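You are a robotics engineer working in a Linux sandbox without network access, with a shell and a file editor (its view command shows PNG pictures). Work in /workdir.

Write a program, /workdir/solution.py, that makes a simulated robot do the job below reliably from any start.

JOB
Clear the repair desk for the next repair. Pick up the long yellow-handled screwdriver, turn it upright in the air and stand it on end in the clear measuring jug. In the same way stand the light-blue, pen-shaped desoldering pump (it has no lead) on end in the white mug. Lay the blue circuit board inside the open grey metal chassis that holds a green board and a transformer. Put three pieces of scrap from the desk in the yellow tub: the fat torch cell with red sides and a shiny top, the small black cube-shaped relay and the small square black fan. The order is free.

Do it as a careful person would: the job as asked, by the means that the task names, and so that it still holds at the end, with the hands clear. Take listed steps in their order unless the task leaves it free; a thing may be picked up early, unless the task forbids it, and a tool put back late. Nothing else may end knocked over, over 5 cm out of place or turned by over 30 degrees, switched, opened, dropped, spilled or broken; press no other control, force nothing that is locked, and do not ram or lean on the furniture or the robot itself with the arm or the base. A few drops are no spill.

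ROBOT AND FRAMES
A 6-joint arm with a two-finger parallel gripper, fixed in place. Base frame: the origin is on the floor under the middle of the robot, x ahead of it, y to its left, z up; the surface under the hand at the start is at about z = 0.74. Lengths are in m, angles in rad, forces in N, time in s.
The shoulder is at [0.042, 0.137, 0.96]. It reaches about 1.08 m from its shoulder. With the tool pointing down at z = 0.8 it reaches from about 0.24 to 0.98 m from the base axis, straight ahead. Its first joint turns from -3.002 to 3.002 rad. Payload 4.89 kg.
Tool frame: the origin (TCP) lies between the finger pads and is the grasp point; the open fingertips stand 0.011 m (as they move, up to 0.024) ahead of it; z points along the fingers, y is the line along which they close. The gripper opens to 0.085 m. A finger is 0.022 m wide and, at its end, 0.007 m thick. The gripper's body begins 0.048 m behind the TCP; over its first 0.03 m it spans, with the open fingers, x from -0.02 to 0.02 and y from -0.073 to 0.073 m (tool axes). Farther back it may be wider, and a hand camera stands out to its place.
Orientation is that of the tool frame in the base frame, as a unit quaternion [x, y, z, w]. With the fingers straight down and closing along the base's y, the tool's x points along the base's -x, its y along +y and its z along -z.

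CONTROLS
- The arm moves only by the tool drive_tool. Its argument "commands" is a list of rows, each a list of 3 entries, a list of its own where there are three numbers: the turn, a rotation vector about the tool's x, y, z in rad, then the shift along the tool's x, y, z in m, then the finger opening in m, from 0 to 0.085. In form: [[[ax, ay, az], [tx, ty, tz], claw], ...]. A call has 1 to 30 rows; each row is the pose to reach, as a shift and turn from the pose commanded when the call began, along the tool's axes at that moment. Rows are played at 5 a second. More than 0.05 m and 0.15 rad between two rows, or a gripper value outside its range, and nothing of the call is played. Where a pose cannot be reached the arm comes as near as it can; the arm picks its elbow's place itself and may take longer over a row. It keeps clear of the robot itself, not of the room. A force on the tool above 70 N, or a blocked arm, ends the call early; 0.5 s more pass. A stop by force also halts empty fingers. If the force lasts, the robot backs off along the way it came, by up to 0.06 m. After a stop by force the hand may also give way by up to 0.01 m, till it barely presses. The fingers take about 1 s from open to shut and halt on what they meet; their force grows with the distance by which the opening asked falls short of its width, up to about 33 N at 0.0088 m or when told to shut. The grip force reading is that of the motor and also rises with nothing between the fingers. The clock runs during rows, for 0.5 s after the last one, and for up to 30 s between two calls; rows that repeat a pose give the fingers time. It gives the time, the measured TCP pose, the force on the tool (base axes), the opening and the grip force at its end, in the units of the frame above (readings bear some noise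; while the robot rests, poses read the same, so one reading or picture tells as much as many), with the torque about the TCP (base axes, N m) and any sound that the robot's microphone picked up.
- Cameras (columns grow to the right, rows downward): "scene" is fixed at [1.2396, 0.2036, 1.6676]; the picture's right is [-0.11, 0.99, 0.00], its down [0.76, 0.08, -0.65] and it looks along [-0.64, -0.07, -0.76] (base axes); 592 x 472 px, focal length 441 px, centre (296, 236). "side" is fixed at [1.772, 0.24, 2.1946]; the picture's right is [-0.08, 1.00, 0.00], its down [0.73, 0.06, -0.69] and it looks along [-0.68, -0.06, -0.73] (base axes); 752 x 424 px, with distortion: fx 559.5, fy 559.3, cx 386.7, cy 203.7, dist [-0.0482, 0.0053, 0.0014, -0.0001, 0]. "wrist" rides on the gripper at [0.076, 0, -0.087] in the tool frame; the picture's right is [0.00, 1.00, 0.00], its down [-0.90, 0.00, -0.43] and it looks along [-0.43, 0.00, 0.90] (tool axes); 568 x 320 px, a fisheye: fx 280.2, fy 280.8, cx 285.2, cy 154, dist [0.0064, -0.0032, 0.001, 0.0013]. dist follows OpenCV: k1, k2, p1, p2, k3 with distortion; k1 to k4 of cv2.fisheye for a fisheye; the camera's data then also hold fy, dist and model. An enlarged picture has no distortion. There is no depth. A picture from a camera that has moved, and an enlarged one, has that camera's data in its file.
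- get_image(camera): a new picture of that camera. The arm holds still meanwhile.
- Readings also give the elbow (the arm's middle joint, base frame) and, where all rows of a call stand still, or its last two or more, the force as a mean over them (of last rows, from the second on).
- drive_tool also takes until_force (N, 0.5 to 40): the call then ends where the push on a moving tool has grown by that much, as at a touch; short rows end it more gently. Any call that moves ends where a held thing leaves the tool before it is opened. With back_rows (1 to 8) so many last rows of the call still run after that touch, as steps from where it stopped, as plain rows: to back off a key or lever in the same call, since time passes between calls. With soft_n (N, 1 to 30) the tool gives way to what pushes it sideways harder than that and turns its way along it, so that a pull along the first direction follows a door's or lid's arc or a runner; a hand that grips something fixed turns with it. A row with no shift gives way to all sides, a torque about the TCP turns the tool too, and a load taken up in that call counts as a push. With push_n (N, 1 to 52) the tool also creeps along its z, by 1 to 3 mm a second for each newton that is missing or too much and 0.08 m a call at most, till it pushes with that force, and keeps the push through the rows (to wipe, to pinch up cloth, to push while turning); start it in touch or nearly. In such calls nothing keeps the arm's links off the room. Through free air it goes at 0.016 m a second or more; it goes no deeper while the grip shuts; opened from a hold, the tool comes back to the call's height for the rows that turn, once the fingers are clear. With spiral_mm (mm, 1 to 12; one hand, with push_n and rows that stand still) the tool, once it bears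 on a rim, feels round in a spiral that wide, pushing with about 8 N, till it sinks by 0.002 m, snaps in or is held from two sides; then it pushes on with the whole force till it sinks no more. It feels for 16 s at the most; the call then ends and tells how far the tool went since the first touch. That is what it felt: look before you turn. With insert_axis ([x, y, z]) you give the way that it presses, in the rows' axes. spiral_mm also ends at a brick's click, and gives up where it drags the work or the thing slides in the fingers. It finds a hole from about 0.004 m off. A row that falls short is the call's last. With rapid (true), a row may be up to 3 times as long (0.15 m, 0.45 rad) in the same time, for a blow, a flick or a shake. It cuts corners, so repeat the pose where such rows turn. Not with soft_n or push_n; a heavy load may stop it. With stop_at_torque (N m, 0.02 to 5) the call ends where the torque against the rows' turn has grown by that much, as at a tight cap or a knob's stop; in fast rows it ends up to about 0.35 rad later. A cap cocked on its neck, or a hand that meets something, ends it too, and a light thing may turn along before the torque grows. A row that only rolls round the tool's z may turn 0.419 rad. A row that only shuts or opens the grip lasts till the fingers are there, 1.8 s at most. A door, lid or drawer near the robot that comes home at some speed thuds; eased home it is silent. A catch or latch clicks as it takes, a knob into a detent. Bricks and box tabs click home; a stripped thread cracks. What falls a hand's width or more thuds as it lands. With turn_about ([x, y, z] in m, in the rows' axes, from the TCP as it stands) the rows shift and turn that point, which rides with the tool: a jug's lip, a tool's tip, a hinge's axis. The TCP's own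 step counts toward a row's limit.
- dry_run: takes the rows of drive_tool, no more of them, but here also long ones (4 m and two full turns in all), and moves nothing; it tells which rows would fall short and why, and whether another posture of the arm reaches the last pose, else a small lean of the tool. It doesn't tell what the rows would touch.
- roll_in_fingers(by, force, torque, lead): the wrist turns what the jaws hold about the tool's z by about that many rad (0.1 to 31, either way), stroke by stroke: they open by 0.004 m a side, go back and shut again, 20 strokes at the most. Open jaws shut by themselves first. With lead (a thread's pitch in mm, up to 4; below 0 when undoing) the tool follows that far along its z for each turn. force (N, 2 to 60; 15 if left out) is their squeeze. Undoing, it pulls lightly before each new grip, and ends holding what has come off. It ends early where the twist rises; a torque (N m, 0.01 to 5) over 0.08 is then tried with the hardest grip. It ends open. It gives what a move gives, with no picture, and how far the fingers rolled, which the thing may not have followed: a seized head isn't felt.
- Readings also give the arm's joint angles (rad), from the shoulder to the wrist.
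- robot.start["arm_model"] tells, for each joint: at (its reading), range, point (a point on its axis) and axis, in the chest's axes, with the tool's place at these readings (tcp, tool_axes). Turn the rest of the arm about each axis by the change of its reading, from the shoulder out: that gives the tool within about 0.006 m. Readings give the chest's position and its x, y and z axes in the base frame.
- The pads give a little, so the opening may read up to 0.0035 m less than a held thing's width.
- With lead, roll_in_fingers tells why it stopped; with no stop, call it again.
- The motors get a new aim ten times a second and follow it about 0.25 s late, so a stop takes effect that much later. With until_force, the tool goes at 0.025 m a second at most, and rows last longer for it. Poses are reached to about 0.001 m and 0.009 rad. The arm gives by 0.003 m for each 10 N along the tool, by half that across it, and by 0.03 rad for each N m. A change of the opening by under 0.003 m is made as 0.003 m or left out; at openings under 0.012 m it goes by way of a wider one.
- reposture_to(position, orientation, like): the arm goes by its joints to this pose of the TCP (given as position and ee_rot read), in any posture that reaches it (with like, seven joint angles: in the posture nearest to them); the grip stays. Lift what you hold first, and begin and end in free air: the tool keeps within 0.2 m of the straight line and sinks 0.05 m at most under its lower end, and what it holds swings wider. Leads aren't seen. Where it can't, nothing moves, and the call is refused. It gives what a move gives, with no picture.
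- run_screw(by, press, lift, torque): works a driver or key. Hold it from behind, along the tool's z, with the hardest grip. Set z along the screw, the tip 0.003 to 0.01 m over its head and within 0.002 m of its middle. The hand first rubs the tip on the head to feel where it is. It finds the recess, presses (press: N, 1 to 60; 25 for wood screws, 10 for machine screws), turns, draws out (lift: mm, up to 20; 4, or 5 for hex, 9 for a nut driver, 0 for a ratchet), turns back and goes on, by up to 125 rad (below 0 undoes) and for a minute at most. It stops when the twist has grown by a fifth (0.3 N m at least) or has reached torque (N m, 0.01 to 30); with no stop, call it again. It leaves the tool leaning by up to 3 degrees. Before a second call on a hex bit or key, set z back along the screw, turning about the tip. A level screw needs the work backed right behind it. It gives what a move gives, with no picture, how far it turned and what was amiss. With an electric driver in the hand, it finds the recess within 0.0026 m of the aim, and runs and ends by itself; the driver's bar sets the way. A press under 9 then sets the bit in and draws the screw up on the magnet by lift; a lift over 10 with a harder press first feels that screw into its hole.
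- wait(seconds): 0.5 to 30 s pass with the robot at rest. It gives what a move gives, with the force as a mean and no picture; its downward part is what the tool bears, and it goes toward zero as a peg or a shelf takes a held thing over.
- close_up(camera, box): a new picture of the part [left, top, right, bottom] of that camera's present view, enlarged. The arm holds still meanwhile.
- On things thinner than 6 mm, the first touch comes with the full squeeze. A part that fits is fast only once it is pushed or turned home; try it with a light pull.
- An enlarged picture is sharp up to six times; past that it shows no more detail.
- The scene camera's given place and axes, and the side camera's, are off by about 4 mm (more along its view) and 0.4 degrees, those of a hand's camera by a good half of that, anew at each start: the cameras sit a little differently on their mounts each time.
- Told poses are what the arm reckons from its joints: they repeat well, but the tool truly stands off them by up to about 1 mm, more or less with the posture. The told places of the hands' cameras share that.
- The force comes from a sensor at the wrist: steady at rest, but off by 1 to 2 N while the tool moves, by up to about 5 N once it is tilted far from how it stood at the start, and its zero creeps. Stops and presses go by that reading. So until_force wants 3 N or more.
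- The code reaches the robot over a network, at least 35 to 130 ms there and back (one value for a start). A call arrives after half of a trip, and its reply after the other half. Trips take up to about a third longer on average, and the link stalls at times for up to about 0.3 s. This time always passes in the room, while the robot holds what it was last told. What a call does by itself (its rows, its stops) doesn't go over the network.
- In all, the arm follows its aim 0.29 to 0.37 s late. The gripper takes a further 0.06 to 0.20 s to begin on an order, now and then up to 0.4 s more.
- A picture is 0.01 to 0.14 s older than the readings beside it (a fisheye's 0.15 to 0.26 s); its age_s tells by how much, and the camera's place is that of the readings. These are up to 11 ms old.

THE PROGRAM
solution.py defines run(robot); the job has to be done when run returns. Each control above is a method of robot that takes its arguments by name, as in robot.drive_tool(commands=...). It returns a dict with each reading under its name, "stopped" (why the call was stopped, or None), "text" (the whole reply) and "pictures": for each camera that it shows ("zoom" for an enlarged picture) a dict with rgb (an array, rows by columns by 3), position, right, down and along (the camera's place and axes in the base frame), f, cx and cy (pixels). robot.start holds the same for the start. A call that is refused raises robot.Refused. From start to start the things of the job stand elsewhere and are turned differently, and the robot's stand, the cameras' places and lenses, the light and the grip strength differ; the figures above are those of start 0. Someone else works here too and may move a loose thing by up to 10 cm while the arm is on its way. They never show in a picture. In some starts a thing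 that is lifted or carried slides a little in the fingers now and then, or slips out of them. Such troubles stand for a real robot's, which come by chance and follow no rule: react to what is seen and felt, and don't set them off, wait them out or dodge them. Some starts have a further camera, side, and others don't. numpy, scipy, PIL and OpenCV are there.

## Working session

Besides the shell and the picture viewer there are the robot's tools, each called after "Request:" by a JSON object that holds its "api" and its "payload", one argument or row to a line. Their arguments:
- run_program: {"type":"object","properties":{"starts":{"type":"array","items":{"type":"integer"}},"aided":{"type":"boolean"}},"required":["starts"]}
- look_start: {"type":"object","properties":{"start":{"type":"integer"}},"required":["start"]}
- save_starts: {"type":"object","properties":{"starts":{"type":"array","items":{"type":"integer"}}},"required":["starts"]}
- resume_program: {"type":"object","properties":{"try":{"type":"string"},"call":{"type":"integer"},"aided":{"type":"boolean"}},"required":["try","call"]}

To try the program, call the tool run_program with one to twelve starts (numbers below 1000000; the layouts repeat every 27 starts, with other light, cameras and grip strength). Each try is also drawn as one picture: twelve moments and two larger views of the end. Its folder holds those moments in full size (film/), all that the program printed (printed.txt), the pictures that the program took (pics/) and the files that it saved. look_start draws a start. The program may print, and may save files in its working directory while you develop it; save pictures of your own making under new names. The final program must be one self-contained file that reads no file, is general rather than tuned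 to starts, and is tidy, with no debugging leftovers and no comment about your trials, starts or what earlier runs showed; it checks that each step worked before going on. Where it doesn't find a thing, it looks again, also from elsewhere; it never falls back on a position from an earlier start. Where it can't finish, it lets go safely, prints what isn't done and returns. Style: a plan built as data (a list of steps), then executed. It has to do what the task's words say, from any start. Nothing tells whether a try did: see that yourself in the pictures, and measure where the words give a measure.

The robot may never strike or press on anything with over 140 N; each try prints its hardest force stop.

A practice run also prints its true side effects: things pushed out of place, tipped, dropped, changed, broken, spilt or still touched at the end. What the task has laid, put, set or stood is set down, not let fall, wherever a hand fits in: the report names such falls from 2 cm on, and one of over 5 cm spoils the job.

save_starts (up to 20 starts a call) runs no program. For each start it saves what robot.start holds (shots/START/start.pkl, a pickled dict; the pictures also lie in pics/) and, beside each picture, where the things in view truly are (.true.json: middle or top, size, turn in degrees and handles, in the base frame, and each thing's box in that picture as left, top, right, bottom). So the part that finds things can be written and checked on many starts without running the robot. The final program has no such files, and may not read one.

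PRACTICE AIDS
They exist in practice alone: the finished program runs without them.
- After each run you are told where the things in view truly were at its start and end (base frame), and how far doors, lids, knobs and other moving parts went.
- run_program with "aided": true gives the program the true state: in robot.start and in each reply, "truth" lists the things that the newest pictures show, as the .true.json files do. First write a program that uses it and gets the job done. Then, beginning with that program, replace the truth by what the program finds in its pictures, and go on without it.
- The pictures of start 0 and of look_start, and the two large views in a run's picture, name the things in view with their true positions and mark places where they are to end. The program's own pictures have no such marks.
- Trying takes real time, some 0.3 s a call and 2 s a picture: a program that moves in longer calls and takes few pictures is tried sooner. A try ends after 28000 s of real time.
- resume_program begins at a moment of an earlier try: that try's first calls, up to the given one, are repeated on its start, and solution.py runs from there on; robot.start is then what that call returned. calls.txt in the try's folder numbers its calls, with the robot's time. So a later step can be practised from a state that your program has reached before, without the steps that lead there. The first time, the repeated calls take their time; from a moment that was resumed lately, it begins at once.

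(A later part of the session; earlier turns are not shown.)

```bash
cd /workdir && cat src/g_vision.py src/h_find.py src/i_zhand.py
```

```text
# ---------------------------------------------------------------- seeing

class View:
    """An enlarged picture with its camera; the robot's own body, given as spheres, is masked out."""

    def __init__(self, shot, body):
        self.raw, self.gain = shot['rgb'], 1.0
        axes = Rotation.from_matrix(np.stack([shot['right'], shot['down'], shot['along']], -1)).as_matrix()
        self.frame = pose(shot['position'], axes)
        self.focus = shot['f']
        self.lens = np.array([[self.focus, 0, shot['cx'] - 0.5], [0, self.focus, shot['cy'] - 0.5], [0, 0, 1]])
        self.free = self.beside_robot = np.pad(np.ones(np.array(self.raw.shape[:2]) - 4, np.uint8), 2)
        depths = placed(inverse(self.frame), body[:, :3])[:, 2]
        for spot, radius, depth in zip(self.pixels(body[:, :3]), body[:, 3], depths):
            if depth > 0.045:
                cv2.circle(self.free, (int(spot[0]), int(spot[1])), int(1.2 * self.focus * (radius + 0.003) / depth), 0, -1)

    @cached_property
    def rgb(self):
        return (self.gain * self.raw).astype(np.float32)

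    @property
    def eye(self):
        return self.frame[:3, 3]

    def pixels(self, points, frames=np.eye(4)):
        """Where points, given in these frames, lie in the picture."""
        lens = (self.lens @ (inverse(self.frame) @ frames)[..., :3, :]).astype(np.float32)
        spots = np.asarray(points, np.float32) @ np.swapaxes(lens[..., :3], -1, -2) + lens[..., None, :, 3]
        return np.where(spots[..., 2:] > 0.02, spots[..., :2] / np.maximum(spots[..., 2:], 0.02), np.float32(-1))

    def cover(self, solids):
        """The pixels that these solids, each a shape and its frame, cover."""
        covered = np.zeros_like(self.beside_robot)
        for shape, frame in solids:
            points = shape.edges[0]
            points = points[placed(inverse(self.frame) @ frame, points)[:, 2] > 0.03]
            if len(points):
                cv2.fillConvexPoly(covered, cv2.convexHull(self.pixels(points, frame).astype(np.int32)), 1)
        return covered

    def without(self, solids, openings=()):
        """This view, from now on leaving out what these solids hide, other than through their openings."""
        hidden = self.cover([(shape, frame) for shape, frame in solids if not shape.clear]) > self.cover(openings)
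        self.free = self.beside_robot > hidden
        return self

    def cells(self, pixels):
        """Row and column indices of pixels, those outside the picture moved onto its border."""
        return tuple(np.clip(pixels[..., 1 - k] + 0.5, 0, self.free.shape[k] - 1).astype(int) for k in (0, 1))

    @cached_property
    def colours(self):
        """How far each pixel shows each of COLOURS, from 0 to 255."""
        smooth = cv2.GaussianBlur(self.rgb / 255, (0, 0), 0.8)
        hue, saturation, value = cv2.split(cv2.cvtColor(smooth, cv2.COLOR_RGB2HSV))
        chroma = saturation * value
        grey = ramp(chroma, 0.12, 0.07)
        strokes = cv2.morphologyEx(np.sqrt(value), cv2.MORPH_TOPHAT, np.ones((7, 7)))

        def tint(middle, spread, pale, full):
            off = np.abs((hue - middle + 180) % 360 - 180)
            return ramp(off, spread + 5, spread - 2) * ramp(saturation, pale, full) * ramp(chroma, 0.05, 0.1)

        maps = [0 * hue, tint(55, 10, 0.28, 0.45), tint(43, 12, 0.08, 0.16) * ramp(saturation, 0.52, 0.42),
                tint(140, 25, 0.15, 0.3), tint(190, 12, 0.35, 0.47), tint(223, 11, 0.18, 0.4), tint(353, 13, 0.25, 0.42),
                grey * ramp(value, 0.58, 0.4), grey * (0.3 * ramp(value, 0.55, 0.4) + 0.7 * ramp(value, 0.38, 0.24)),
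                ramp(value, 0.45, 0.65) * ramp(saturation, 0.25, 0.15),
                grey * ramp(cv2.dilate(strokes, np.ones((3, 3))), 0.03, 0.13)]
        return (255 * np.stack(maps, -1)).astype(np.uint8)

    @cached_property
    def edges(self):
        """Thin edges as the cosine and sine of twice their direction, in a pyramid of growing blur."""
        smooth = cv2.GaussianBlur(np.sqrt(self.rgb + 20), (0, 0), 1.0)
        dx, dy = (cv2.Scharr(smooth, -1, *order) / 32 for order in ((1, 0), (0, 1)))
        double = np.stack([(dy * dy - dx * dx).mean(-1), (-2 * dx * dy).mean(-1)], -1)
        size = np.sqrt(length(double))
        normal = np.arctan2(-double[..., 1], -double[..., 0]) / 2
        rows, columns = np.indices(size.shape, np.float32)
        sides = [cv2.remap(size, columns + way * np.cos(normal), rows + way * np.sin(normal), cv2.INTER_LINEAR)
                 for way in (-1, 1)]
        grain = np.percentile(size, 30) + 0.004
        strength = (size >= np.maximum(*sides)) * (0.7 * ramp(size, 1.5 * grain, 4 * grain) + 0.3 * ramp(size, 0, 0.6))
        levels = [cv2.GaussianBlur((unit(double) * strength[..., None]).astype(np.float32), (0, 0), 1.2) * 2.9]
        while len(levels) < 6:
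            levels.append(cv2.GaussianBlur(cv2.pyrDown(levels[-1]), (0, 0), 0.9) * 2)
        return levels

    def agreement(self, shape, frames, blur):
        """For each frame: how well the shape's edges and its colours match the picture, and how much of it is in sight."""
        point, run, first, second, crease, colour = shape.edges
        eyes = placed(inverse(frames), self.eye)
        facing = [eyes @ normal.T > (point * normal).sum(-1) for normal in (first, second)]
        outline = facing[0] != facing[1]
        shown = np.where(outline, 1, crease * (facing[0] | shape.clear)).astype(np.float32)
        some = shown.any(0)
        spots = self.pixels(point[some], frames)
        along = self.pixels((point + run)[some], frames) - spots
        extent = length(along) + 1e-6
        weight = shown[:, some] * extent * self.free[self.cells(spots)]
        level = int(np.clip(np.round(np.log2(blur * self.focus / length(eyes - shape.middle).mean() / 1.2)), 0, 5))
        found = cv2.remap(self.edges[level], spots / 2 ** level, None, cv2.INTER_LINEAR)
        x, y = along[..., 0], along[..., 1]
        match = np.clip((found[..., 0] * (x * x - y * y) + found[..., 1] * 2 * x * y) / extent ** 2, -0.3, 1.1)
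        in_sight = mean_of(weight > 0, shown[:, some] * length(run[some]))

        outside = self.cells(self.pixels((point + max(0.003, blur) * unit(first + second))[some], frames))
        spilt = mean_of(self.colours[(*outside, colour[some])], weight * (outline & (colour > 0))[:, some])
        point, area, colour = shape.faces
        inside = self.cells(self.pixels(point, frames))
        area = np.maximum(eyes @ area.T - (point * area).sum(-1), 0) * self.free[inside]
        return mean_of(match, weight), (mean_of(self.colours[(*inside, colour)], area) - 0.7 * spilt) / 255, in_sight


def balance(views):
    """Bring one camera's views of the desk to a standard brightness and the bright desk top to its grey."""
    if not views:
        return 1.0
    pixels = np.concatenate([view.raw[view.beside_robot > 0][::20] for view in views]) + 0.5
    brightness = pixels.mean(1)
    middle, low, high = np.percentile(brightness, (50, 78, 93))
    cast = np.where(pixels.max(1, keepdims=True) < 248, pixels / brightness[:, None] / (0.965, 1.02, 1.015), 1)
    gain = 125 / middle / np.clip(np.median(cast[(brightness >= low) & (brightness <= high)], 0), 0.88, 1.12)
    for view in views:
        view.gain = gain
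    return gain


# ---------------------------------------------------------------- finding things

def score(shape, views, frames, blur, least_sight=0.3):
    """The match of the shape at each of some frames that lie close together, over all views; 1 would be perfect."""
    total, sights = np.zeros(len(frames)), 0.0
    for view in views:
        if view.free[view.cells(view.pixels(shape.edges[0], frames[:4]))].any():
            edges, colours, in_sight = view.agreement(shape, frames, blur)
            total += in_sight * (0.55 * edges + 0.45 * colours if shape.parts[0].colour else 1.25 * edges)
            sights += in_sight
    return total / (np.maximum(sights, least_sight) + 0.08 * len(views))


def climb(judge, frame, spread, radius, finest, count=40):
    """Move the frame to where judge(frames, blur) is highest; spread gives the doubt along and about its own axes."""
    spread, centre, lever = np.array(spread, float), np.zeros(6), np.r_[1, 1, 1, [0.5 * radius] * 3]

    def moved(steps):
        return frame @ pose(steps[..., :3]) @ twisted(steps[..., 3:])

    size = (spread * lever).max()
    while size > 0.3 * finest:
        steps = RANDOM.normal(size=(count // 2, 6)) * np.minimum(spread, size / lever)
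        steps = centre + np.concatenate([steps, -steps])
        marks = judge(moved(steps), max(finest, min(0.6 * size, 0.2 * radius)))
        centre = np.average(steps[np.argsort(marks)[-4:]], 0, (1, 2, 4, 8))
        size *= 0.72
    return moved(centre), judge(moved(centre)[None], finest)[0]


def fit(shape, views, frame, doubt, finest):
    """The best frame on the desk near this one, however it is turned, and its score."""
    judge = partial(score, shape, views, least_sight=0.9)
    found = climb(judge, frame, (doubt, doubt, 0, 0, 0, 0.25 * bool(shape.symmetry)), shape.radius, finest)
    if not shape.symmetry:
        return found
    turned = found[0] @ turn('z', round_angles(72)[4:72 // shape.symmetry - 3])
    other = turned[judge(turned, 0.003).argmax()]
    return max(found, climb(judge, other, (0.006, 0.006, 0, 0, 0, 0.1), shape.radius, finest), key=itemgetter(1))


def likely_spots(shape, views, ground):
    """The best places, in a grid of desk points (NaN where barred), for the middle of the shape's main body."""
    body, inside = shape.parts[0], ~np.isnan(ground[..., 0])
    foot, top = (ring[:, 2].mean() for ring in body.outline())
    points, levels = ground[inside], at(0, 0, np.arange(0.7 * top + 0.3 * foot, foot - 0.001, -0.08))
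    votes, sights = np.zeros((2, len(levels), len(points)))
    for view in views:
        cells = view.cells(view.pixels(points, levels))
        if body.colour:
            votes += view.colours[(*cells, COLOURS.index(body.colour))] / 255 * view.free[cells]
            sights += view.free[cells]
            continue
        near = np.flatnonzero(view.free[cells][0])
        for some in np.array_split(near, 1 + len(near) // 2000) if len(near) else ():
            edges, _, in_sight = view.agreement(shape.rim, pose(points[some]), 0.004)
            votes[:, some] += edges * in_sight
            sights[:, some] += in_sight
    marks = np.zeros(inside.shape)
    marks[inside] = np.min(votes / (sights + 0.2 + 0.08 * len(views)), 0)
    if body.colour:
        size = 0.6 * body.top.min() / GRID
        marks = ndimage.gaussian_filter(marks, size) - 0.7 * ndimage.gaussian_filter(marks, 3 * size)
    peaks = inside & (marks > 0.01 + 0.15 * marks.max()) & (marks == ndimage.maximum_filter(marks, 5))
    count = 100 if shape.radius < 0.06 else 12
    return [np.nanmean(ground, (0, 1)), *ground[peaks][np.argsort(-marks[peaks])[:count]]]


def search(shape, views, spots, finest, yaws=None):
    """The frames near these spots where the shape matches best, with their scores, the best first."""
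    body = np.concatenate(shape.parts[0].outline())
    steps = np.linspace(-0.45, 0.45, 7) if shape.parts[0].colour else [0]
    x, y, yaw = combinations(steps, steps, yaws or round_angles(24)[:24 // (shape.symmetry or 24)])
    offsets = turn('z', yaw) @ pose(np.c_[x, y, 0 * x] * np.ptp(body, axis=0) - body.mean(0) * (1, 1, 0))
    guesses = []
    for spot in spots:
        marks = score(shape, views, pose(spot) @ offsets, 0.002 + 0.04 * shape.radius, 0.9)
        guesses += [(pose(spot) @ offsets[k], marks[k]) for k in np.argsort(-marks)[:1 + int(shape.radius / 0.07)]]
    guesses = sorted(guesses, key=itemgetter(1), reverse=True)[:8]
    found = [fit(shape, views, frame, 0.003 + 0.08 * shape.radius, finest)
             for frame, mark in guesses if mark > 0.6 * guesses[0][1]]
    return sorted(found, key=itemgetter(1), reverse=True)


class Desk:
    """The part of the desk top that lies within the arm's reach, told from the floor by its colour."""

    def __init__(self, views):
        x, y = np.meshgrid(*[np.arange(-1.3, 1.4, GRID)] * 2, indexing='ij')
        self.points, votes = np.stack([x, y, 0 * x + DESK], -1), np.zeros(x.shape)
        for view in views:
            cells = view.cells(view.pixels(self.points))
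            red, _, blue = np.moveaxis(cv2.blur(view.rgb, (5, 5))[cells], -1, 0)
            votes += view.beside_robot[cells] * np.where(blue > 0.92 * red, blue > 0.4 * np.percentile(view.rgb[..., 2], 93), -0.5)
        near = (length(self.points[..., :2] - SHOULDER[:2]) < 1.1) & (STAND[0].distance(self.points) > 0.08)
        plain = ndimage.binary_opening(near & (votes > 0), np.ones((7, 7)))
        patches = ndimage.label(ndimage.binary_dilation(plain, iterations=8))[0] * plain
        largest = np.argwhere(patches == 1 + np.bincount(patches.ravel(), minlength=2)[1:].argmax())
        if not len(largest):
            raise Setback('the desk is not to be seen')
        outline = cv2.convexHull(largest[:, ::-1].astype(np.int32))
        hull = cv2.fillConvexPoly(np.zeros(x.shape, np.uint8), outline, 1)
        self.beyond = GRID * (ndimage.distance_transform_edt(hull == 0) - ndimage.distance_transform_edt(hull))
        self.middle = self.points[self.beyond < 0].mean(0)
        self.corners = self.points[tuple(cv2.approxPolyDP(outline, 5, True)[:, 0, ::-1].T)]

    def back(self):
        """Spots all over the far part of the desk, and the turn that sets a thing's y toward its front edge."""
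        sides = np.roll(self.corners, 1, 0) - self.corners
        k = length(sides).argmax()
        inward = unit(np.cross(sides[k], UP))
        inward *= np.sign(inward @ (self.middle - self.corners[k]))
        spots = self.ground(0.25)[::20, ::20].reshape(-1, 3)
        return spots[(spots - self.corners[k]) @ inward > 0.5], np.arctan2(inward[0], -inward[1])

    def overhang(self, points):
        """How far these points lie beyond the desk's edge; below 0 over the desk."""
        return ndimage.map_coordinates(self.beyond, ((points - self.points[0, 0]) / GRID).T[:2], order=0, cval=1.0)

    def ground(self, margin, centre=SHOULDER, radius=2.0):
        """The grid points within a margin of the desk and a radius of the centre; NaN between them."""
        inside = (self.beyond < margin) & (length(self.points[..., :2] - centre[:2]) < radius)
        return np.where(inside[..., None], self.points, np.nan)[ndimage.find_objects(inside.astype(int))[0]]


class Clutter:
    """The low things that have no shape of their own here: the space through which no view shows bare desk."""

    def __init__(self, views, desk, solids):
        ground = desk.ground(0.05)
        inside = ~np.isnan(ground[..., 0])
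        self.origin = np.nanmin(ground, (0, 1))
        points = ground[inside][:, None] + np.outer(np.arange(20) * GRID, UP)
        votes = sum(self.evidence(view, desk, solids)[view.cells(view.pixels(points))] for view in views)
        filled = np.zeros(inside.shape + (46,), bool)
        filled[inside, :20] = np.cumprod(votes > 0, 1)
        filled = ndimage.binary_opening(filled, np.ones((2, 2, 1)))
        self.gaps = (GRID * ndimage.distance_transform_edt(~filled)).astype(np.float32)

    @staticmethod
    def evidence(view, desk, solids):
        """For each pixel: 1 where it shows an unknown thing on the desk, below 0 where bare desk, else 0."""
        smooth = cv2.GaussianBlur(np.log(view.rgb + 20), (0, 0), 1.3)
        steep = length(cv2.morphologyEx(smooth, cv2.MORPH_GRADIENT, np.ones((5, 5)))) > 0.12
        tinted = view.colours[..., 1:COLOURS.index('slate')].max(-1) > 128
        patches = ndimage.label(~steep & ~tinted & (view.rgb[..., 2] > 50))[0]
        bare = (patches > 0) & (np.bincount(patches.ravel())[patches] > 4000)
        bare = cv2.erode(cv2.dilate(bare.astype(np.uint8), np.ones((15, 15))), np.ones((7, 7)))
        spots = view.pixels(desk.points[desk.beyond < -0.02]).astype(np.int32)
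        spots, on_top = spots[(spots != -1).any(1)], np.zeros_like(bare)
        if len(spots):
            cv2.fillConvexPoly(on_top, cv2.convexHull(spots), 1)
        unknown = cv2.dilate(view.cover(solids), np.ones((17, 17))) == 0
        return (on_top & view.beside_robot) * np.where(bare, -3, unknown.astype(int))

    def distance(self, points):
        return ndimage.map_coordinates(self.gaps, ((points - self.origin) / GRID).T, order=1, cval=0.2)



# ---------------------------------------------------------------- driving the robot

class Hand:
    """The robot's controls, in terms of poses in the base frame; load names what it holds, and held tells how."""

    def __init__(self, robot, room):
        self.robot, self.room, self.reading = robot, room, robot.start
        self.aim, self.order, self.load, self.held = self.measured, OPEN, None, None

    @property
    def measured(self):
        return pose(self.reading['position'], Rotation.from_quat(self.reading['ee_rot']).as_matrix())

    @property
    def joints(self):
        return np.delete(self.reading['joint angles'], 2)

    @property
    def width(self):
        return float(np.clip(self.reading['grip_width'], 0, OPEN))

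    def spheres(self):
        fingers = hand_spheres(self.width)
        return with_load(fingers, self.room.shapes[self.load], self.held) if self.load else fingers

    def carried(self):
        return [(self.room.shapes[self.load], self.measured @ self.held)] if self.load else []

    def call(self, control, **arguments):
        try:
            return getattr(self.robot, control)(**arguments)
        except self.robot.Refused as refusal:
            raise Setback(f'the robot refused: {refusal}') from refusal

    def view(self, camera, box):
        reply = self.call('close_up', camera=camera, box=[int(value) for value in box])
        shot_taken(camera, self, reply)  # DEV
        return View(reply['pictures']['zoom'], body_spheres(self.joints, hand_spheres(self.width)))

    def drive(self, poses, **options):
        """Play the poses as rows; returns why the robot stopped early, or None."""
        for batch in np.array_split(np.asarray(poses), -(-len(poses) // 30)):
            change = inverse(self.aim) @ batch
            rows = [[vector.tolist(), shift.tolist(), self.order]
                    for vector, shift in zip(turn_vector(change), change[:, :3, 3])]
            self.reading = self.call('drive_tool', commands=rows, **options)
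            self.aim, why = batch[-1], self.reading['stopped']
            if why or length(self.aim[:3, 3] - self.measured[:3, 3]) > 0.012:
                self.aim, why = self.measured, why or 'the arm fell short'
                note('stop', self.reading['t'], why[:70], self.reading['contact_force'], self.aim[:3, 3], self.width)  # DEV
                if 'left the tool' in why:
                    self.reading = self.call('wait', seconds=1.0)
            if self.load and self.width < 0.008:
                self.lose_load()
            if why:
                return why
        return None

    def go(self, joints):
        """Go to a posture by a way that keeps clear of the room, slowing down at each bend."""
        route = None if np.isnan(joints[0]) else find_route(self.room, self.joints, joints, self.spheres(), bool(self.load))
        if route is None:
            raise Blocked('the arm has no clear way')
        poses = [self.aim]
        for start, end in zip(route, route[1:]):
            postures = np.linspace(start, end, 200)
            line, gaps = tool_pose(postures), self.room.clearance(postures[::4], self.spheres()).repeat(4)[1:]
            change = inverse(line[:-1]) @ line[1:]
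            rows = np.cumsum(np.maximum(length(change[:, :3, 3]) / 0.04, length(turn_vector(change)) / 0.12) + 1e-6)
            pace = np.clip(np.minimum(np.sqrt(0.5 * np.minimum(rows, rows[-1] - rows)), gaps / 0.03), 0.2, 1)
            clock = np.cumsum(np.diff(rows, prepend=0) / pace)
            shares = np.interp(np.linspace(0, clock[-1], int(clock[-1]) + 2)[1:], clock, np.linspace(0, 1, 200)[1:])
            poses += list(tool_pose(start + shares[:, None] * (end - start)))
        carry_log(self, poses)  # DEV
        why = self.drive(poses[1:] + poses[-1:])
        if why:
            reached = np.abs(np.array(poses) - self.aim).sum((1, 2)).argmin()
            self.glide(poses[max(0, reached - 2)])
            raise Setback(why)

    def glide(self, target, step=0.015, **options):
        """Go to the target in a straight line; past a fixture, slowly and ready to stop at a touch."""
        change, way = inverse(self.aim) @ target, joints_for(between(self.aim, target, 8))
        if self.room.clearance(way, self.spheres(), ('clutter', *LOOSE), True).min() < 0.015:
            options.setdefault('until_force', 12.0)
        steps = 1 + int(max(length(change[:3, 3]), length(turn_vector(change)) / 5) / step)
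        return self.drive([*between(self.aim, target, steps), target], **options)

    def feel_towards(self, target):
        """Go slowly to the target, or till something is touched; returns how far short of it the hand ended."""
        return length(target[:3, 3] - self.aim[:3, 3]) if self.glide(target, 0.005, until_force=4.0) else 0.0

    def grip(self, width):
        self.order = float(np.clip(width, 0, OPEN))
        self.drive([self.aim] * 2)

    def take(self, name):
        self.load, self.held = name, inverse(self.measured) @ self.room.where.pop(name)
        self.room.inside.pop(name, None)

    def let_go(self, play):
        self.room.where[self.load], self.load = self.measured @ self.held, None
        self.grip(self.width + 2 * play)

    def lose_load(self):
        name, frame, self.load = self.load, self.measured @ self.held, None
        self.room.where[name] = on_desk(*frame[:2, 3], np.arctan2(frame[1, 0], frame[0, 0]))
        self.room.upset.add(name)
        raise Setback(f'the {name} slipped out of the fingers')
```

```bash
cd /workdir && cat src/j_look.py src/k_work.py src/z_dev.py
```

```text
# ---------------------------------------------------------------- looking

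SEEN = 0.33


class Scout:
    """Keeps the picture of the room up to date, moving the hand's camera to where it sees best."""

    def __init__(self, hand, room):
        self.hand, self.room = hand, room
        self.wrist_shift = self.scene_shift = np.eye(4)
        self.wrist_gain = self.scene_gain = 1.0
        self.overview = View(hand.robot.start['pictures']['scene'], np.zeros((0, 4)))

    def wrist_view(self):
        rows, columns = self.hand.robot.start['pictures']['wrist']['rgb'].shape[:2]
        view = self.hand.view('wrist', ((columns - rows) / 2, 0, (columns + rows) / 2, rows))
        view.frame, view.gain = view.frame @ self.wrist_shift, self.wrist_gain
        view.beside_robot[int(view.pixels([PALM], self.hand.measured)[0, 1]):] = 0
        return view

    def scene_views(self, points):
        """The fixed camera's view round these points, if it has one."""
        spots, size = self.overview.pixels(points), np.array(self.overview.free.shape[::-1])
        low, high = np.maximum(spots.min(0) - 25, 0), np.minimum(spots.max(0) + 25, size)
        if (high - low).min() < 40:
            return []
        view = self.hand.view('scene', (*low, *high))
        view.frame, view.gain = self.scene_shift @ view.frame, self.scene_gain
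        return [view]

    def sweep(self):
        """Views of the whole desk by the hand's camera and by the fixed one."""
        desk = self.room.desk or Desk([self.overview])
        postures, wrist = survey_postures(desk), []
        for joints in postures[::1 if self.hand.joints[0] < postures[:, 0].mean() else -1]:
            with suppress(Blocked):
                self.hand.go(joints)
                wrist.append(self.wrist_view())
        points = desk.points[desk.beyond < 0.1]
        spots = self.overview.pixels(points)
        quarter = (spots > np.median(spots, 0)) @ (1, 2)
        return wrist, [view for k in np.unique(quarter) for view in self.scene_views(points[quarter == k])]

    def survey(self):
        """Find everything: the things of the job, the tall fixtures and the clutter between them."""
        hand, room = self.hand, self.room
        hand.glide(at(0, 0, HIGH - hand.aim[2, 3]) @ hand.aim, 0.035)
        wrist, scene = self.sweep()
        self.wrist_gain, self.scene_gain = balance(wrist), balance(scene)
        self.align_wrist(wrist)
        room.desk = Desk(wrist + scene)
        self.locate(LOOSE[:5], wrist)
        self.align_scene(scene)
        self.locate_fixtures(wrist + scene)
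        self.locate([name for name in LOOSE if name not in room.where], wrist + scene)
        room.at_first, room.clutter = dict(room.where), Clutter(wrist + scene, room.desk, room.solids())
        dump('survey', self)  # DEV

    def align_wrist(self, views):
        """Shift the hand's camera so that it sees the finger pads where they are."""
        def judge(frames, blur):
            return sum(view.agreement(PADS, view.frame @ inverse(CAMERA) @ frames, blur)[0] for view in views)

        for view in views:
            view.free = np.ones_like(view.free)
        if views:
            seen_at = climb(judge, np.eye(4), (0.004, 0.004, 0.004, 0, 0, 0), PADS.radius, 0.0003, 60)[0]
            self.wrist_shift = inverse(seen_at @ CAMERA) @ CAMERA
            note('wrist shift', self.wrist_shift[:3, 3] * 1000, judge(seen_at[None], 0.0003) / len(views))  # DEV
        for view in views:
            view.frame = view.frame @ self.wrist_shift

    def align_scene(self, views):
        """Shift the fixed camera so that it sees the things where the hand's camera found them."""
        solids, middle = self.room.solids(), pose(self.room.desk.middle)

        def judge(frames, blur):
            return sum(score(shape, views, frames @ inverse(middle) @ frame, blur) for shape, frame in solids)

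        if solids and views:
            self.scene_shift = middle @ inverse(climb(judge, middle, (0.008, 0.008, 0.002, 0, 0, 0.004), 0.6, 0.002)[0])
        for view in views:
            view.frame = self.scene_shift @ view.frame

    def locate(self, names, views):
        for name in names:
            for frame, _, _ in self.candidates(name, views)[:1]:
                self.room.where[name] = frame

    def locate_fixtures(self, views):
        """The cabinet stands along the back of the desk; the lamp's arm and the cleaner's nozzle point outward."""
        where, desk = self.room.where, self.room.desk
        for name, turns in (('lamp', 72), ('steam cleaner', 2)):
            for frame, _, _ in self.candidates(name, views)[:1]:
                frames = frame @ turn('z', round_angles(turns))
                where[name] = frames[np.argmax(frames[:, :3, 0] @ (frame[:3, 3] - desk.middle))]
        spots, yaw = desk.back()
        views = [view.without(self.room.solids()) for view in views]
        where['cabinet'] = search(SHAPES['cabinet'], views, spots, 0.002, [yaw])[0][0]
        note('cabinet', where['cabinet'][:2, 3], score(SHAPES['cabinet'], views, where['cabinet'][None], 0.002, 0.9)[0], yaw)  # DEV

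    def matches(self, name, views, ground, finest):
        """The frame, score and shape of each match, the best first; a thing that was upset may lie on its side or on others."""
        shapes = [SHAPES[name]] + (TOPPLED.get(name, []) if name in self.room.upset else [])
        found = [(frame, mark, shape) for shape in shapes
                 for frame, mark in search(shape, views, likely_spots(shape, views, ground), finest)]
        found.sort(key=itemgetter(1), reverse=True)
        for frame, _, shape in found[:3] if name in self.room.upset and len(views) > 1 else ():
            judge = partial(score, shape, views, least_sight=1.5)
            propped, mark = climb(judge, at(0, 0, 0.012) @ frame, (0.012, 0.012, 0.015, 0.3, 0.3, 0.2), shape.radius, finest, 80)
            found.append((propped, mark - 0.06, shape))
        found.sort(key=itemgetter(1), reverse=True)
        return [match for k, match in enumerate(found) if all(apart(match[0], better[0]) > 0.02 for better in found[:k])]

    def candidates(self, name, views):
        """Where on the whole desk the thing may be, the likeliest match first."""
        others = [solid for solid in self.room.solids((name,)) if not (solid[0].floor and name in self.room.upset)]
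        views = [view.without(others + self.hand.carried()) for view in views]
        found = self.matches(name, views, self.room.desk.ground(0.25 if name in FIXTURES else 0.04), 0.002)
        note('cand', name, [(f[:2, 3], m) for f, m, _ in found[:3]])  # DEV
        return [match for match in found if match[1] > 0.2]

    def look_at(self, name, earlier):
        for joints in look_postures(self.room, name, self.hand.joints, self.hand.spheres(), earlier)[:3]:
            with suppress(Blocked):
                self.hand.go(joints)
                return [self.wrist_view()]
        return []

    def unhidden(self, name, views):
        return [view.without(self.hand.carried() + self.room.in_front(name, view.eye)) for view in views]

    def look_near(self, name, radius):
        """Look for a thing round its last known place, from up to three sides; True once it is surely seen."""
        room, views = self.room, []
        for needed in SHAPES[name].sure - np.array([0, 0.07, 0.125]):
            views += self.unhidden(name, self.look_at(name, views))
            found = self.matches(name, views, self.room.desk.ground(2.0, room.where[name][:3, 3], radius), 0.0012)
            note('near', name, len(views), [(f[:2, 3], m) for f, m, _ in found[:2]])  # DEV
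            if found and found[0][1] > needed:
                frame, _, room.shapes[name] = found[0]
                far = apart(frame, room.where[name]) > 0.04
                room.move(name, frame)
                return not far or self.look_near(name, 0.035)
        return False

    def inspect(self, name):
        """Find out exactly where a thing is, over the whole desk if need be."""
        room, last = self.room, self.room.where.get(name)
        if last is not None and self.look_near(name, 0.16):
            return
        if last is not None:
            room.move(name, last)
        found = self.candidates(name, sum(self.sweep(), []))[:3]
        for frame, _, _ in found:
            room.move(name, frame)
            if self.look_near(name, 0.07):
                return
        if found:
            room.move(name, found[0][0])
        raise Missing(f'the {name} is not to be found')

    def track(self, name, views, allowed=0.009):
        """Correct a thing's place from the first view that takes it in; False if it has moved more than is allowed."""
        shape, frame = self.room.shapes[name], self.room.where[name]
        sights = [view.agreement(shape, frame[None], 0.002)[2][0] for view in self.unhidden(name, views)]
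        views = [view for view, sight in zip(views, sights) if sight > 0.3][:1]
        if not views:
            note('track', name, 'unseen', sights)  # DEV
            return True
        found, mark = max((climb(partial(score, shape, views), frame, (doubt, doubt, 0, 0, 0, 10 * doubt * bool(shape.symmetry)),
                                 shape.radius, 0.001) for doubt in (0.002, 0.01)), key=itemgetter(1))
        note('track', name, sights, (found - frame)[:2, 3] * 1000, mark)  # DEV
        if mark > SEEN + 0.08 and apart(views[0].frame, frame) < 0.6:
            self.room.move(name, found)
        return mark > SEEN and apart(found, frame) < allowed

    def fit_load(self, views):
        """Correct how the held thing sits in the fingers; returns how far that moved any point of it."""
        hand = self.hand
        (shape, before), tool = hand.carried()[0], hand.measured

        def judge(tools, blur):
            unlikely = 10 * apart(tools, tool) + 0.3 * length(turn_vector(inverse(tool) @ tools))
            return score(shape, views, tools @ hand.held, blur) - unlikely

        found, mark = max((climb(judge, tool, doubt * np.array([0.003, 0.0002, 0.003, 0.01, 0.06, 0.01]),
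                                 2 * shape.radius, 0.001, 60) for doubt in (1, 4)), key=itemgetter(1))
        note('load', hand.load, (inverse(tool) @ found)[:3, 3] * 1000, turn_vector(inverse(tool) @ found), mark, judge(tool[None], 0.001)[0], hand.width)  # DEV
        if mark > max(SEEN, judge(tool[None], 0.001)[0] + 0.08):
            hand.held = inverse(tool) @ found @ hand.held
        return length(placed(tool @ hand.held, shape.corners) - placed(before, shape.corners)).max()


# ---------------------------------------------------------------- doing the job

NEAR_HOME = 0.036


class Worker:
    """Carries out the steps of the plan, checking each move by sight and touch."""

    def __init__(self, robot):
        self.room = Room()
        self.hand = Hand(robot, self.room)
        self.scout = Scout(self.hand, self.room)
        self.tried, self.taken_at = [], None
        self.rest = joints_for(at(0, 0, HIGH - self.hand.aim[2, 3]) @ self.hand.aim)

    def choose_grasp(self, step):
        """The best grasp with which the thing can also be set down in its place; None if there is none."""
        room, tried, best = self.room, [], (None, np.inf)
        frame = room.where[step.thing]

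        def cost(grasp):
            tool = frame @ grasp.tool
            again = sum(np.abs(tool - other).max() < 0.2 and apart(tool, other) < 0.02 for other in self.tried)
            return grasp.cost + 0.6 * again + 0.15 * joint_span(self.hand.joints, joints_for(tool))

        choices = [(cost(grasp), grasp) for grasp in grasps(room, step.thing, room.shapes[step.thing].grips, frame)]
        for effort, grasp in sorted(choices, key=itemgetter(0)):
            held = inverse(grasp.tool)
            kind = np.r_[held[:3, 2], 5 * held[:3, 3], 40 * grasp.width]
            if effort + 0.2 * len(tried) > best[1]:
                break
            if all(length(kind - other) > 0.22 for other in tried):
                tried.append(kind)
                placing = step.placing(room, held, grasp.width, joints_for(frame @ grasp.tool))
                note('  grasp', held[:3, 2], grasp.opening, effort, placing and placing.cost)  # DEV
                if placing:
                    best = min(best, (grasp, effort + max(placing.cost - 1.7, 0)), key=itemgetter(1))
        return best[0]

    @contextmanager
    def holding(self, name, grasp):
        """Bring the fingers round a thing, watching that it stays where it is, and shut them; back off afterwards."""
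        hand, target = self.hand, self.room.where[name] @ grasp.tool
        self.tried.append(target)
        hand.grip(grasp.opening)
        hand.go(joints_for(target @ at(0, 0, -BACK_OFF)))
        try:
            for back in (0.03, 0.0, None):
                if not self.scout.track(name, [self.scout.wrist_view()]):
                    raise Setback(f'the {name} has been moved')
                if back is not None and hand.feel_towards(self.room.where[name] @ grasp.tool @ at(0, 0, -back)) > 0.007:
                    raise Setback(f'the fingers met something on the way to the {name}')
            if grasp.width:
                hand.grip(0)
                note('shut', name, hand.width, hand.reading['contact_force'])  # DEV
                if abs(hand.width - grasp.width) > 0.005 + 0.14 * grasp.width:
                    self.room.upset.add(name)
                    raise Setback(f'the fingers did not close on the {name}')
            yield
        finally:
            if not hand.load:
                hand.grip(grasp.opening)
            hand.glide(hand.aim @ at(0, 0, (target - hand.aim)[2, 3] / target[2, 2] - BACK_OFF), 0.01)

    def slide(self, name, targets, drawback, limit):
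        """Slide a thing over the desk to the best of the targets; False if none is worth it."""
        hand, way = self.hand, best_slide(self.room, name, targets, drawback, limit)
        if way is None:
            return False
        grasp, motion, place = way
        note('SLIDE', name, limit, grasp.cost, (place - self.room.where[name])[:2, 3])  # DEV
        with self.holding(name, grasp):
            hand.glide(at(0, 0, 0.001 if grasp.width else -0.001) @ hand.aim)
            hand.glide(hand.aim @ motion, 0.005, until_force=12.0)
            note('slid', hand.reading['contact_force'])  # DEV
            self.room.move(name, place)
        self.scout.inspect(name)
        return True

    def draw_out(self, name, cost, distances, spins=(0.0,)):
        """If reaching a thing costs too much, slide it to where the hand has more room; tells whether that was done."""
        targets = places_round(self.room.where[name], distances, spins)
        return cost > 2 and self.slide(name, targets, partial(trouble, self.room, name), cost - 0.7)

    def push_back(self, name):
        """Slide a thing back to where it first stood, if it is no longer there."""
        where, home = self.room.where, self.room.at_first.get(name)
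        if home is not None and apart(where[name], home) > NEAR_HOME:
            self.scout.inspect(name)
            self.slide(name, [home, *places_round(home, (0.01, 0.02, 0.03))], lambda frame: 50 * apart(frame, home), np.inf)
            if apart(where[name], home) > NEAR_HOME:
                raise Setback(f'the {name} does not slide back')

    def pick_up(self, step):
        name = step.thing
        self.scout.inspect(step.into)
        self.draw_out(step.into, trouble(self.room, step.into, self.room.where[step.into]), (0.06, 0.09, 0.12))
        self.scout.inspect(name)
        grasp = self.choose_grasp(step)
        if self.draw_out(name, grasp.cost if grasp else np.inf, (0.045, 0.09), (0.0, -0.4, 0.4)):
            grasp = self.choose_grasp(step)
        if grasp is None:
            raise Setback(f'the hand has no room to take the {name}')
        with self.holding(name, grasp):
            self.taken_at = self.hand.aim
            self.hand.take(name)

    def bring_over(self, step):
        """Carry the thing over its place, seeing how it sits in the hand and whether the container is still there."""
        hand, room, scout, placing = self.hand, self.room, self.scout, None
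        for _ in range(7):
            views = [scout.wrist_view()]
            if isinstance(step, Stand):
                solids = hand.carried() + [(room.shapes[step.into], room.where[step.into])] * bool(placing)
                views += scout.scene_views(np.concatenate([placed(frame, shape.corners) for shape, frame in solids]))
            slid = scout.fit_load(views)
            if placing and not scout.track(step.into, views):
                scout.inspect(step.into)
            elif placing and slid < 0.005:
                return placing
            placing = step.placing(room, hand.held, hand.width, hand.joints)
            if placing is None:
                break
            note('placing', placing.cost, placing.down[:3, 3], placing.down[2, :3], placing.further, self.tool_for(step, placing.down)[2, :3])  # DEV
            hand.go(joints_for(self.tool_for(step, placing.over)))
        raise Setback(f'the hand cannot bring the {step.thing} into the {step.into}')

    def tool_for(self, step, spot, higher=0.0):
        """The tool's pose that puts the held thing at this spot of its container."""
        return at(0, 0, higher) @ self.room.where[step.into] @ spot @ inverse(self.hand.held)

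    def lower(self, step, placing):
        """Lower the thing till it touches; returns how far above its planned place it is, or None if that went wrong."""
        hand = self.hand
        hand.glide(self.tool_for(step, placing.over))
        over = hand.aim
        short = hand.feel_towards(self.tool_for(step, placing.down, -placing.further)) - placing.further
        note('down', short, hand.reading['contact_force'])  # DEV
        if short < 0.012 and self.scout.track(step.into, [self.scout.wrist_view()], 0.018):
            return short
        hand.glide(over)
        return None

    def set_down(self, step):
        hand = self.hand
        for _ in range(3):
            placing = self.bring_over(step)
            short = self.lower(step, placing)
            if short is not None:
                break
            self.scout.inspect(step.into)
        else:
            raise Setback(f'the {step.thing} does not go into the {step.into}')
        if placing.leant is None:
            hand.let_go(step.play)
            hand.glide(at(0, 0, 0.09) @ hand.aim, 0.01)
        else:
            hand.glide(self.tool_for(step, placing.leant, short + 0.001), 0.004)
            hand.let_go(step.play)
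            hand.glide(hand.aim @ at(0, 0, -BACK_OFF), 0.01)

    def is_done(self, step):
        """Look, from up to three sides, whether the thing is in its container as the step asks."""
        room, scout = self.room, self.scout
        shape, box, frame = room.shapes[step.thing], room.shapes[step.into], room.where.get(step.into)
        if frame is None or step.thing not in room.where:
            return False
        if np.any(np.abs((inverse(frame) @ room.where[step.thing])[:2, 3]) > box.half[:2] + 0.01):
            return False
        views, poses = [scout.wrist_view()], step.resting_poses(room)
        poses = frame @ poses[step.fulfilled(room, poses)]
        while len(poses):
            if box.parts[0].wall:
                views[-1].without([(box, frame)], [(box.rim, frame)])
            judge = partial(score, shape, views[-1:], least_sight=0.5)
            marks = judge(poses, 0.002) - apart(poses, room.where[step.thing])
            found, mark = max((climb(judge, start, [0.002] * 3 + [0.04] * 3, shape.radius, 0.0012)
                               for start in poses[np.argsort(-marks)[:4]]), key=itemgetter(1))
            note('done?', step.thing, mark, (inverse(frame) @ found)[:3, 3], found[2, :3])  # DEV
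            if mark > SEEN + 0.04 and step.fulfilled(room, inverse(frame) @ found):
                room.where[step.thing], room.inside[step.thing] = found, step.into
                return True
            more = scout.look_at(step.thing, views) if len(views) < 3 else []
            if not more:
                break
            views += more
        return False

    def put_back(self):
        """Set the held thing down where it was taken or, failing that, right below the hand."""
        hand = self.hand
        with suppress(Setback):
            hand.go(joints_for(self.taken_at @ at(0, 0, -BACK_OFF)))
            hand.feel_towards(self.taken_at)
        for shape, frame in hand.carried():
            with suppress(Setback):
                hand.feel_towards(at(0, 0, DESK - placed(frame, shape.corners)[:, 2].min()) @ hand.aim)
                hand.let_go(0.006)
                hand.glide(hand.aim @ at(0, 0, -BACK_OFF))

    def attempt(self, step):
        """Try a step once; returns what went wrong, or None."""
        try:
            if self.room.clutter is None:
                self.scout.survey()
            if isinstance(step, PushBack):
                self.push_back(step.thing)
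            elif step.thing not in self.room.inside and not self.is_done(step):
                self.pick_up(step)
                self.set_down(step)
                if not self.is_done(step):
                    raise Setback(f'the {step.thing} is not seen in the {step.into}')
                note('DONE', step.thing, self.hand.reading['t'])  # DEV
        except Setback as setback:
            note('SETBACK', self.hand.reading['t'], setback)  # DEV
            if self.hand.load:
                self.put_back()
            return setback
        return None

    def withdraw(self):
        with suppress(Setback):
            self.hand.go(self.rest)


PLAN = [
    Lay('board', 'chassis', level=3.0),
    Lay('fan', 'tub', aside=1.5),
    Lay('cell', 'tub', level=10.0),
    Lay('relay', 'tub'),
    PushBack('tub'),
    Stand('screwdriver', 'jug'),
    Stand('pump', 'mug'),
]


def run(robot):
    variant(robot)  # DEV
    worker, setbacks = Worker(robot), {}
    for tries in (4, 2, 2):
        for step in PLAN:
            for _ in range(tries):
                setbacks[step] = worker.attempt(step)
                if setbacks[step] is None or isinstance(setbacks[step], Missing):
                    break
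    worker.withdraw()
    worker.scout.scene_views(worker.room.desk.points[worker.room.desk.beyond < 0])  # DEV
    for step, setback in setbacks.items():
        if setback:
            print(f'Not done: {step} ({setback}).')


import json, pickle, time
META, T0 = [], time.process_time()
def fmt(x):
    if isinstance(x, (list, tuple, np.ndarray)): return '[' + ' '.join(fmt(y) for y in x) + ']'
    return ('%.3f' % x if abs(x) < 3 else '%.1f' % x) if isinstance(x, (float, np.floating)) else str(x)
def note(*a):
    with open('log.txt', 'a') as f: f.write('%d #%d ' % (time.process_time() - T0, len(META) - 1) + ' '.join(fmt(x) for x in a) + '\n')
def shot_taken(cam, hand, reply):
    META.append(dict(tag='', cam=cam, t=hand.reading['t'], joints=hand.joints.tolist(), width=hand.width, truth=reply.get('truth', []), load=hand.load,
                     where={k: v.tolist() for k, v in {**hand.room.where, **{hand.load: f for _, f in hand.carried()}}.items()}))
    json.dump(META, open('meta.json', 'w'))
def dump(tag, scout):
    np.savez_compressed('clutter.npz', h=(scout.room.clutter.gaps == 0).sum(-1).astype(np.uint8), origin=scout.room.clutter.origin, shift=scout.scene_shift, wg=scout.wrist_gain, sg=scout.scene_gain)
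def carry_log(hand, poses):
    if hand.load:
        with open('carry.txt', 'a') as f: f.write(json.dumps([hand.load, placed(np.array(poses) @ hand.held, hand.room.shapes[hand.load].middle).round(3).tolist()]) + '\n')
def variant(robot):
    note('LEAN', LEAN)
```

```bash
cd /workdir && cat tp.py && cat lg.py && python3 lg.py 019_75 | cut -c1-170 | head -70
```

```text
from tvlib import *
import lib,types
lib.note=lambda *a:None
for s in (range(int(sys.argv[1][3]),27,2) if sys.argv[1][:3]=='all' else map(int,sys.argv[1].split(','))):
    room=Room(); room.where=tframes([list(common.truth(k).values()) for k in range(s%27,40,27)],s); home=dict(room.where)
    def oh(p):
        P=placed(inverse(deskpose(s)),p); return -np.minimum(np.minimum(P[:,0]-.18,1-P[:,0]),P[:,1]+.6)
    room.desk=types.SimpleNamespace(overhang=oh)
    st=common.start(s); J=joints_for(at(*st['position'][:2],1.2)@turn('y',np.pi))
    W=Worker.__new__(Worker); W.room=room; W.tried=[]; W.hand=types.SimpleNamespace(joints=J)
    out=[]
    def go(j,h,ld=False):
        t=time.time(); r=find_route(room,W.hand.joints,j,h,ld)
        if r is None: return ' NOROUTE'
        P=tool_pose(np.concatenate([joint_line(a,b) for a,b in zip(r,r[1:])]))[:,:3,3]
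        W.hand.joints=j; return (' R%d h%d p%.0f %.1fs'%(len(r),100*(P[:,2].max()-DESK),room.peril(P[:len(P)*3//4]).max(),time.time()-t) if ld and '-r' in sys.argv else '')
    def slide(n,T,f,lim):
        way=best_slide(room,n,T,f,lim)
        if not way: return ''
        x=go(joints_for(room.where[n]@way[0].tool@at(0,0,-BACK_OFF)),hand_spheres(way[0].opening))+' SLIDE(%s %.1f t%.2f %dmm)'%(n,way[0].cost,way[0].tool[2,2],1000*apart(way[2],home[n])); room.move(n,way[2]); return x
    for step in PLAN:
        if isinstance(step,PushBack):
            h=home['tub']
            if apart(room.where['tub'],h)>NEAR_HOME: out.append('BACK'+slide('tub',[h,*places_round(h,(.01,.02,.03))],lambda f:50*apart(f,h),np.inf))
            continue
        if step.thing not in room.where or step.into not in room.where: continue
        t=time.time(); L=look_postures(room,step.thing,W.hand.joints,hand_spheres(.06),[]); x=go(L[0],hand_spheres(.06)) if len(L) else ' NOLOOK'
        for n,sp in ((step.into,(0.,)),(step.thing,(0,-.4,.4))):
            if n==step.thing: g=W.choose_grasp(step); c=g.cost if g else np.inf
            else: c=trouble(room,n,room.where[n])
            y=slide(n,places_round(room.where[n],(.045,.09) if n==step.thing else (.06,.09,.12),sp),partial(trouble,room,n),c-.7) if c>2 else ''
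            x+=y
            if y and n==step.thing: g=W.choose_grasp(step)
        if g is None: out.append('**'+step.thing+' no grasp'); del room.where[step.thing]; continue
        T=room.where[step.thing]@g.tool; x+=go(joints_for(T@at(0,0,-BACK_OFF)),hand_spheres(g.opening))
        sh=SHAPES[step.thing]; gap=room.clearance(joints_for(T@at(0,0,-np.linspace(0,BACK_OFF,5))),hand_spheres(g.opening),(step.thing,),True).min()
        del room.where[step.thing]; p=step.placing(room,inverse(g.tool),g.width,joints_for(T))
        if p is None: out.append('**'+step.thing+' no place'); continue
        x+=go(joints_for(room.where[step.into]@p.over@g.tool),with_load(hand_spheres(g.width),sh,inverse(g.tool)),True)
        out.append('%s %.1f t%.0f'%(step.thing[:2],g.cost,np.degrees(np.arccos(-T[2,2]*.99999)))+(' GAP%.0f'%(gap*1e3) if gap<.010 else '')+' %.1f'%p.cost+(' f%.0f'%(1e3*(placed(p.down,sh.middle)[2]-.004-sh.middle[2]-p.further)) if p.leant is None else '')+x+(' %.0fs'%(time.time()-t))*(time.time()-t>12))
        room.where[step.thing]=room.where[step.into]@(p.leant if p.leant is not None else at(*p.down[:2,3],.004 if p.down[2,3]<.02 or step.thing=='fan' else .024)@turn('z',np.arctan2(p.down[1,0],p.down[0,0]))); room.inside[step.thing]=step.into
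    print(s,'T%.1f'%trouble(room,'tub',home['tub']),'; '.join(out),flush=True)
import sys,re,glob
# lg.py RUNPREFIX [-v]: only unusual lines
V='-v' in sys.argv
for r in sorted(sum([glob.glob('runs/'+a+'*') if '_' not in a else ['runs/'+a.replace('_','_start')] for a in sys.argv[1:] if a!='-v'],[])):
    out=[];done=[]
    for l in open(f'{r}/log.txt'):
        w=l.split(); k=w[2]; B=re.findall(r'\[([^\[\]]*)\]',l); marks=[float(x) for x in re.findall(r'\] (-?\d\.\d+)\]',l)]
        if k=='LEAN': head='== '+r[5:]+' lean '+w[3]; continue
        if k=='wrist' and float(B[1])>.5: continue
        if k=='cand' and marks and marks[0]>.38 and (len(marks)<2 or marks[1]<marks[0]-.1): continue
        if k=='track' and ('unseen' in l or float(w[-1])>0.44 and max(abs(float(x)) for x in B[1].split())<5): continue
        if k=='near' and marks and marks[0]>.5: continue
        if not V:
            if k=='grasp' and w[-1]!='None' and float(w[-1])<2.2 and float(w[-2])<2: continue
            if k=='shut' and max(abs(float(x)) for x in B[0].split())<8: continue
            if k=='load' and (float(w[-3])<float(w[-2])+.08 and float(w[-2])>.4): continue
            if k=='placing' and float(w[3])<2.2: continue
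            if k=='stop' and 'as much as was ask' in l and max(abs(float(x)) for x in B[0].split())<8: continue
            if k=='down' and float(w[3])<.006: continue
            if k=='done?' and float(w[4])>.45: continue
            if k=='DONE': done.append(w[3][:2]+str(int(float(w[4])))); continue
        out.append(re.sub(r'(?<!\d)0\.','.',' '.join(w[1:]).replace('stopped in row','row').replace('the force on the tool changed by as much as was ask','force').replace('; the commanded pose is',''))[:150])
    print(head,' '.join(done)); print('\n'.join(out))
== 019_start75 lean 0.100 bo146 ce286 re333 sc389 pu444
#15 cabinet [.531 .858] .428 2.346
#21 load board [-.154 1.213 .496] [-.056 .019 -.078] .513 .372 .054
#26 grasp [.365 .070 -.928] .083 3.4 1.661
#26 SLIDE fan 2.484 .523 [-.022 .039]
#28 track fan [.821] [-.370 6.7] .137
#28 SETBACK 180.7 the fan has been moved
#33 near fan 2 [[[.858 .421] .489]]
#33 SETBACK 213.7 the hand has no room to take the fan
#36 SETBACK 223.8 the hand has no room to take the fan
#38 near fan 1 [[[.858 .421] .487]]
#39 SETBACK 236.1 the hand has no room to take the fan
#55 load relay [.051 1.975 -.085] [.028 -.025 -.028] .655 .481 .022
#58 near jug 1 [[[.738 .440] .414] [[.830 .322] .203]]
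#59 near jug 2 [[[.737 .442] .446]]
#67 load screwdriver [2.355 .413 -1.505] [-.005 .001 -.030] .619 .415 .024
#78 load pump [1.507 -.678 -1.160] [.020 .021 .010] .534 .333 .019
#78 track mug [.517 .986] [.082 -3.8] .366
#80 track mug [.515 .992] [.484 -3.8] .350
#85 SETBACK 460.1 the hand has no room to take the fan
#87 near fan 1 [[[.859 .421] .468]]
#88 near fan 2 [[[.858 .420] .500]]
#88 SETBACK 472.6 the hand has no room to take the fan
#90 near fan 1 [[[.859 .422] .499]]
#91 SETBACK 494.5 the hand has no room to take the fan
#93 near fan 1 [[[.858 .422] .457]]
#94 SETBACK 508.3 the hand has no room to take the fan
```

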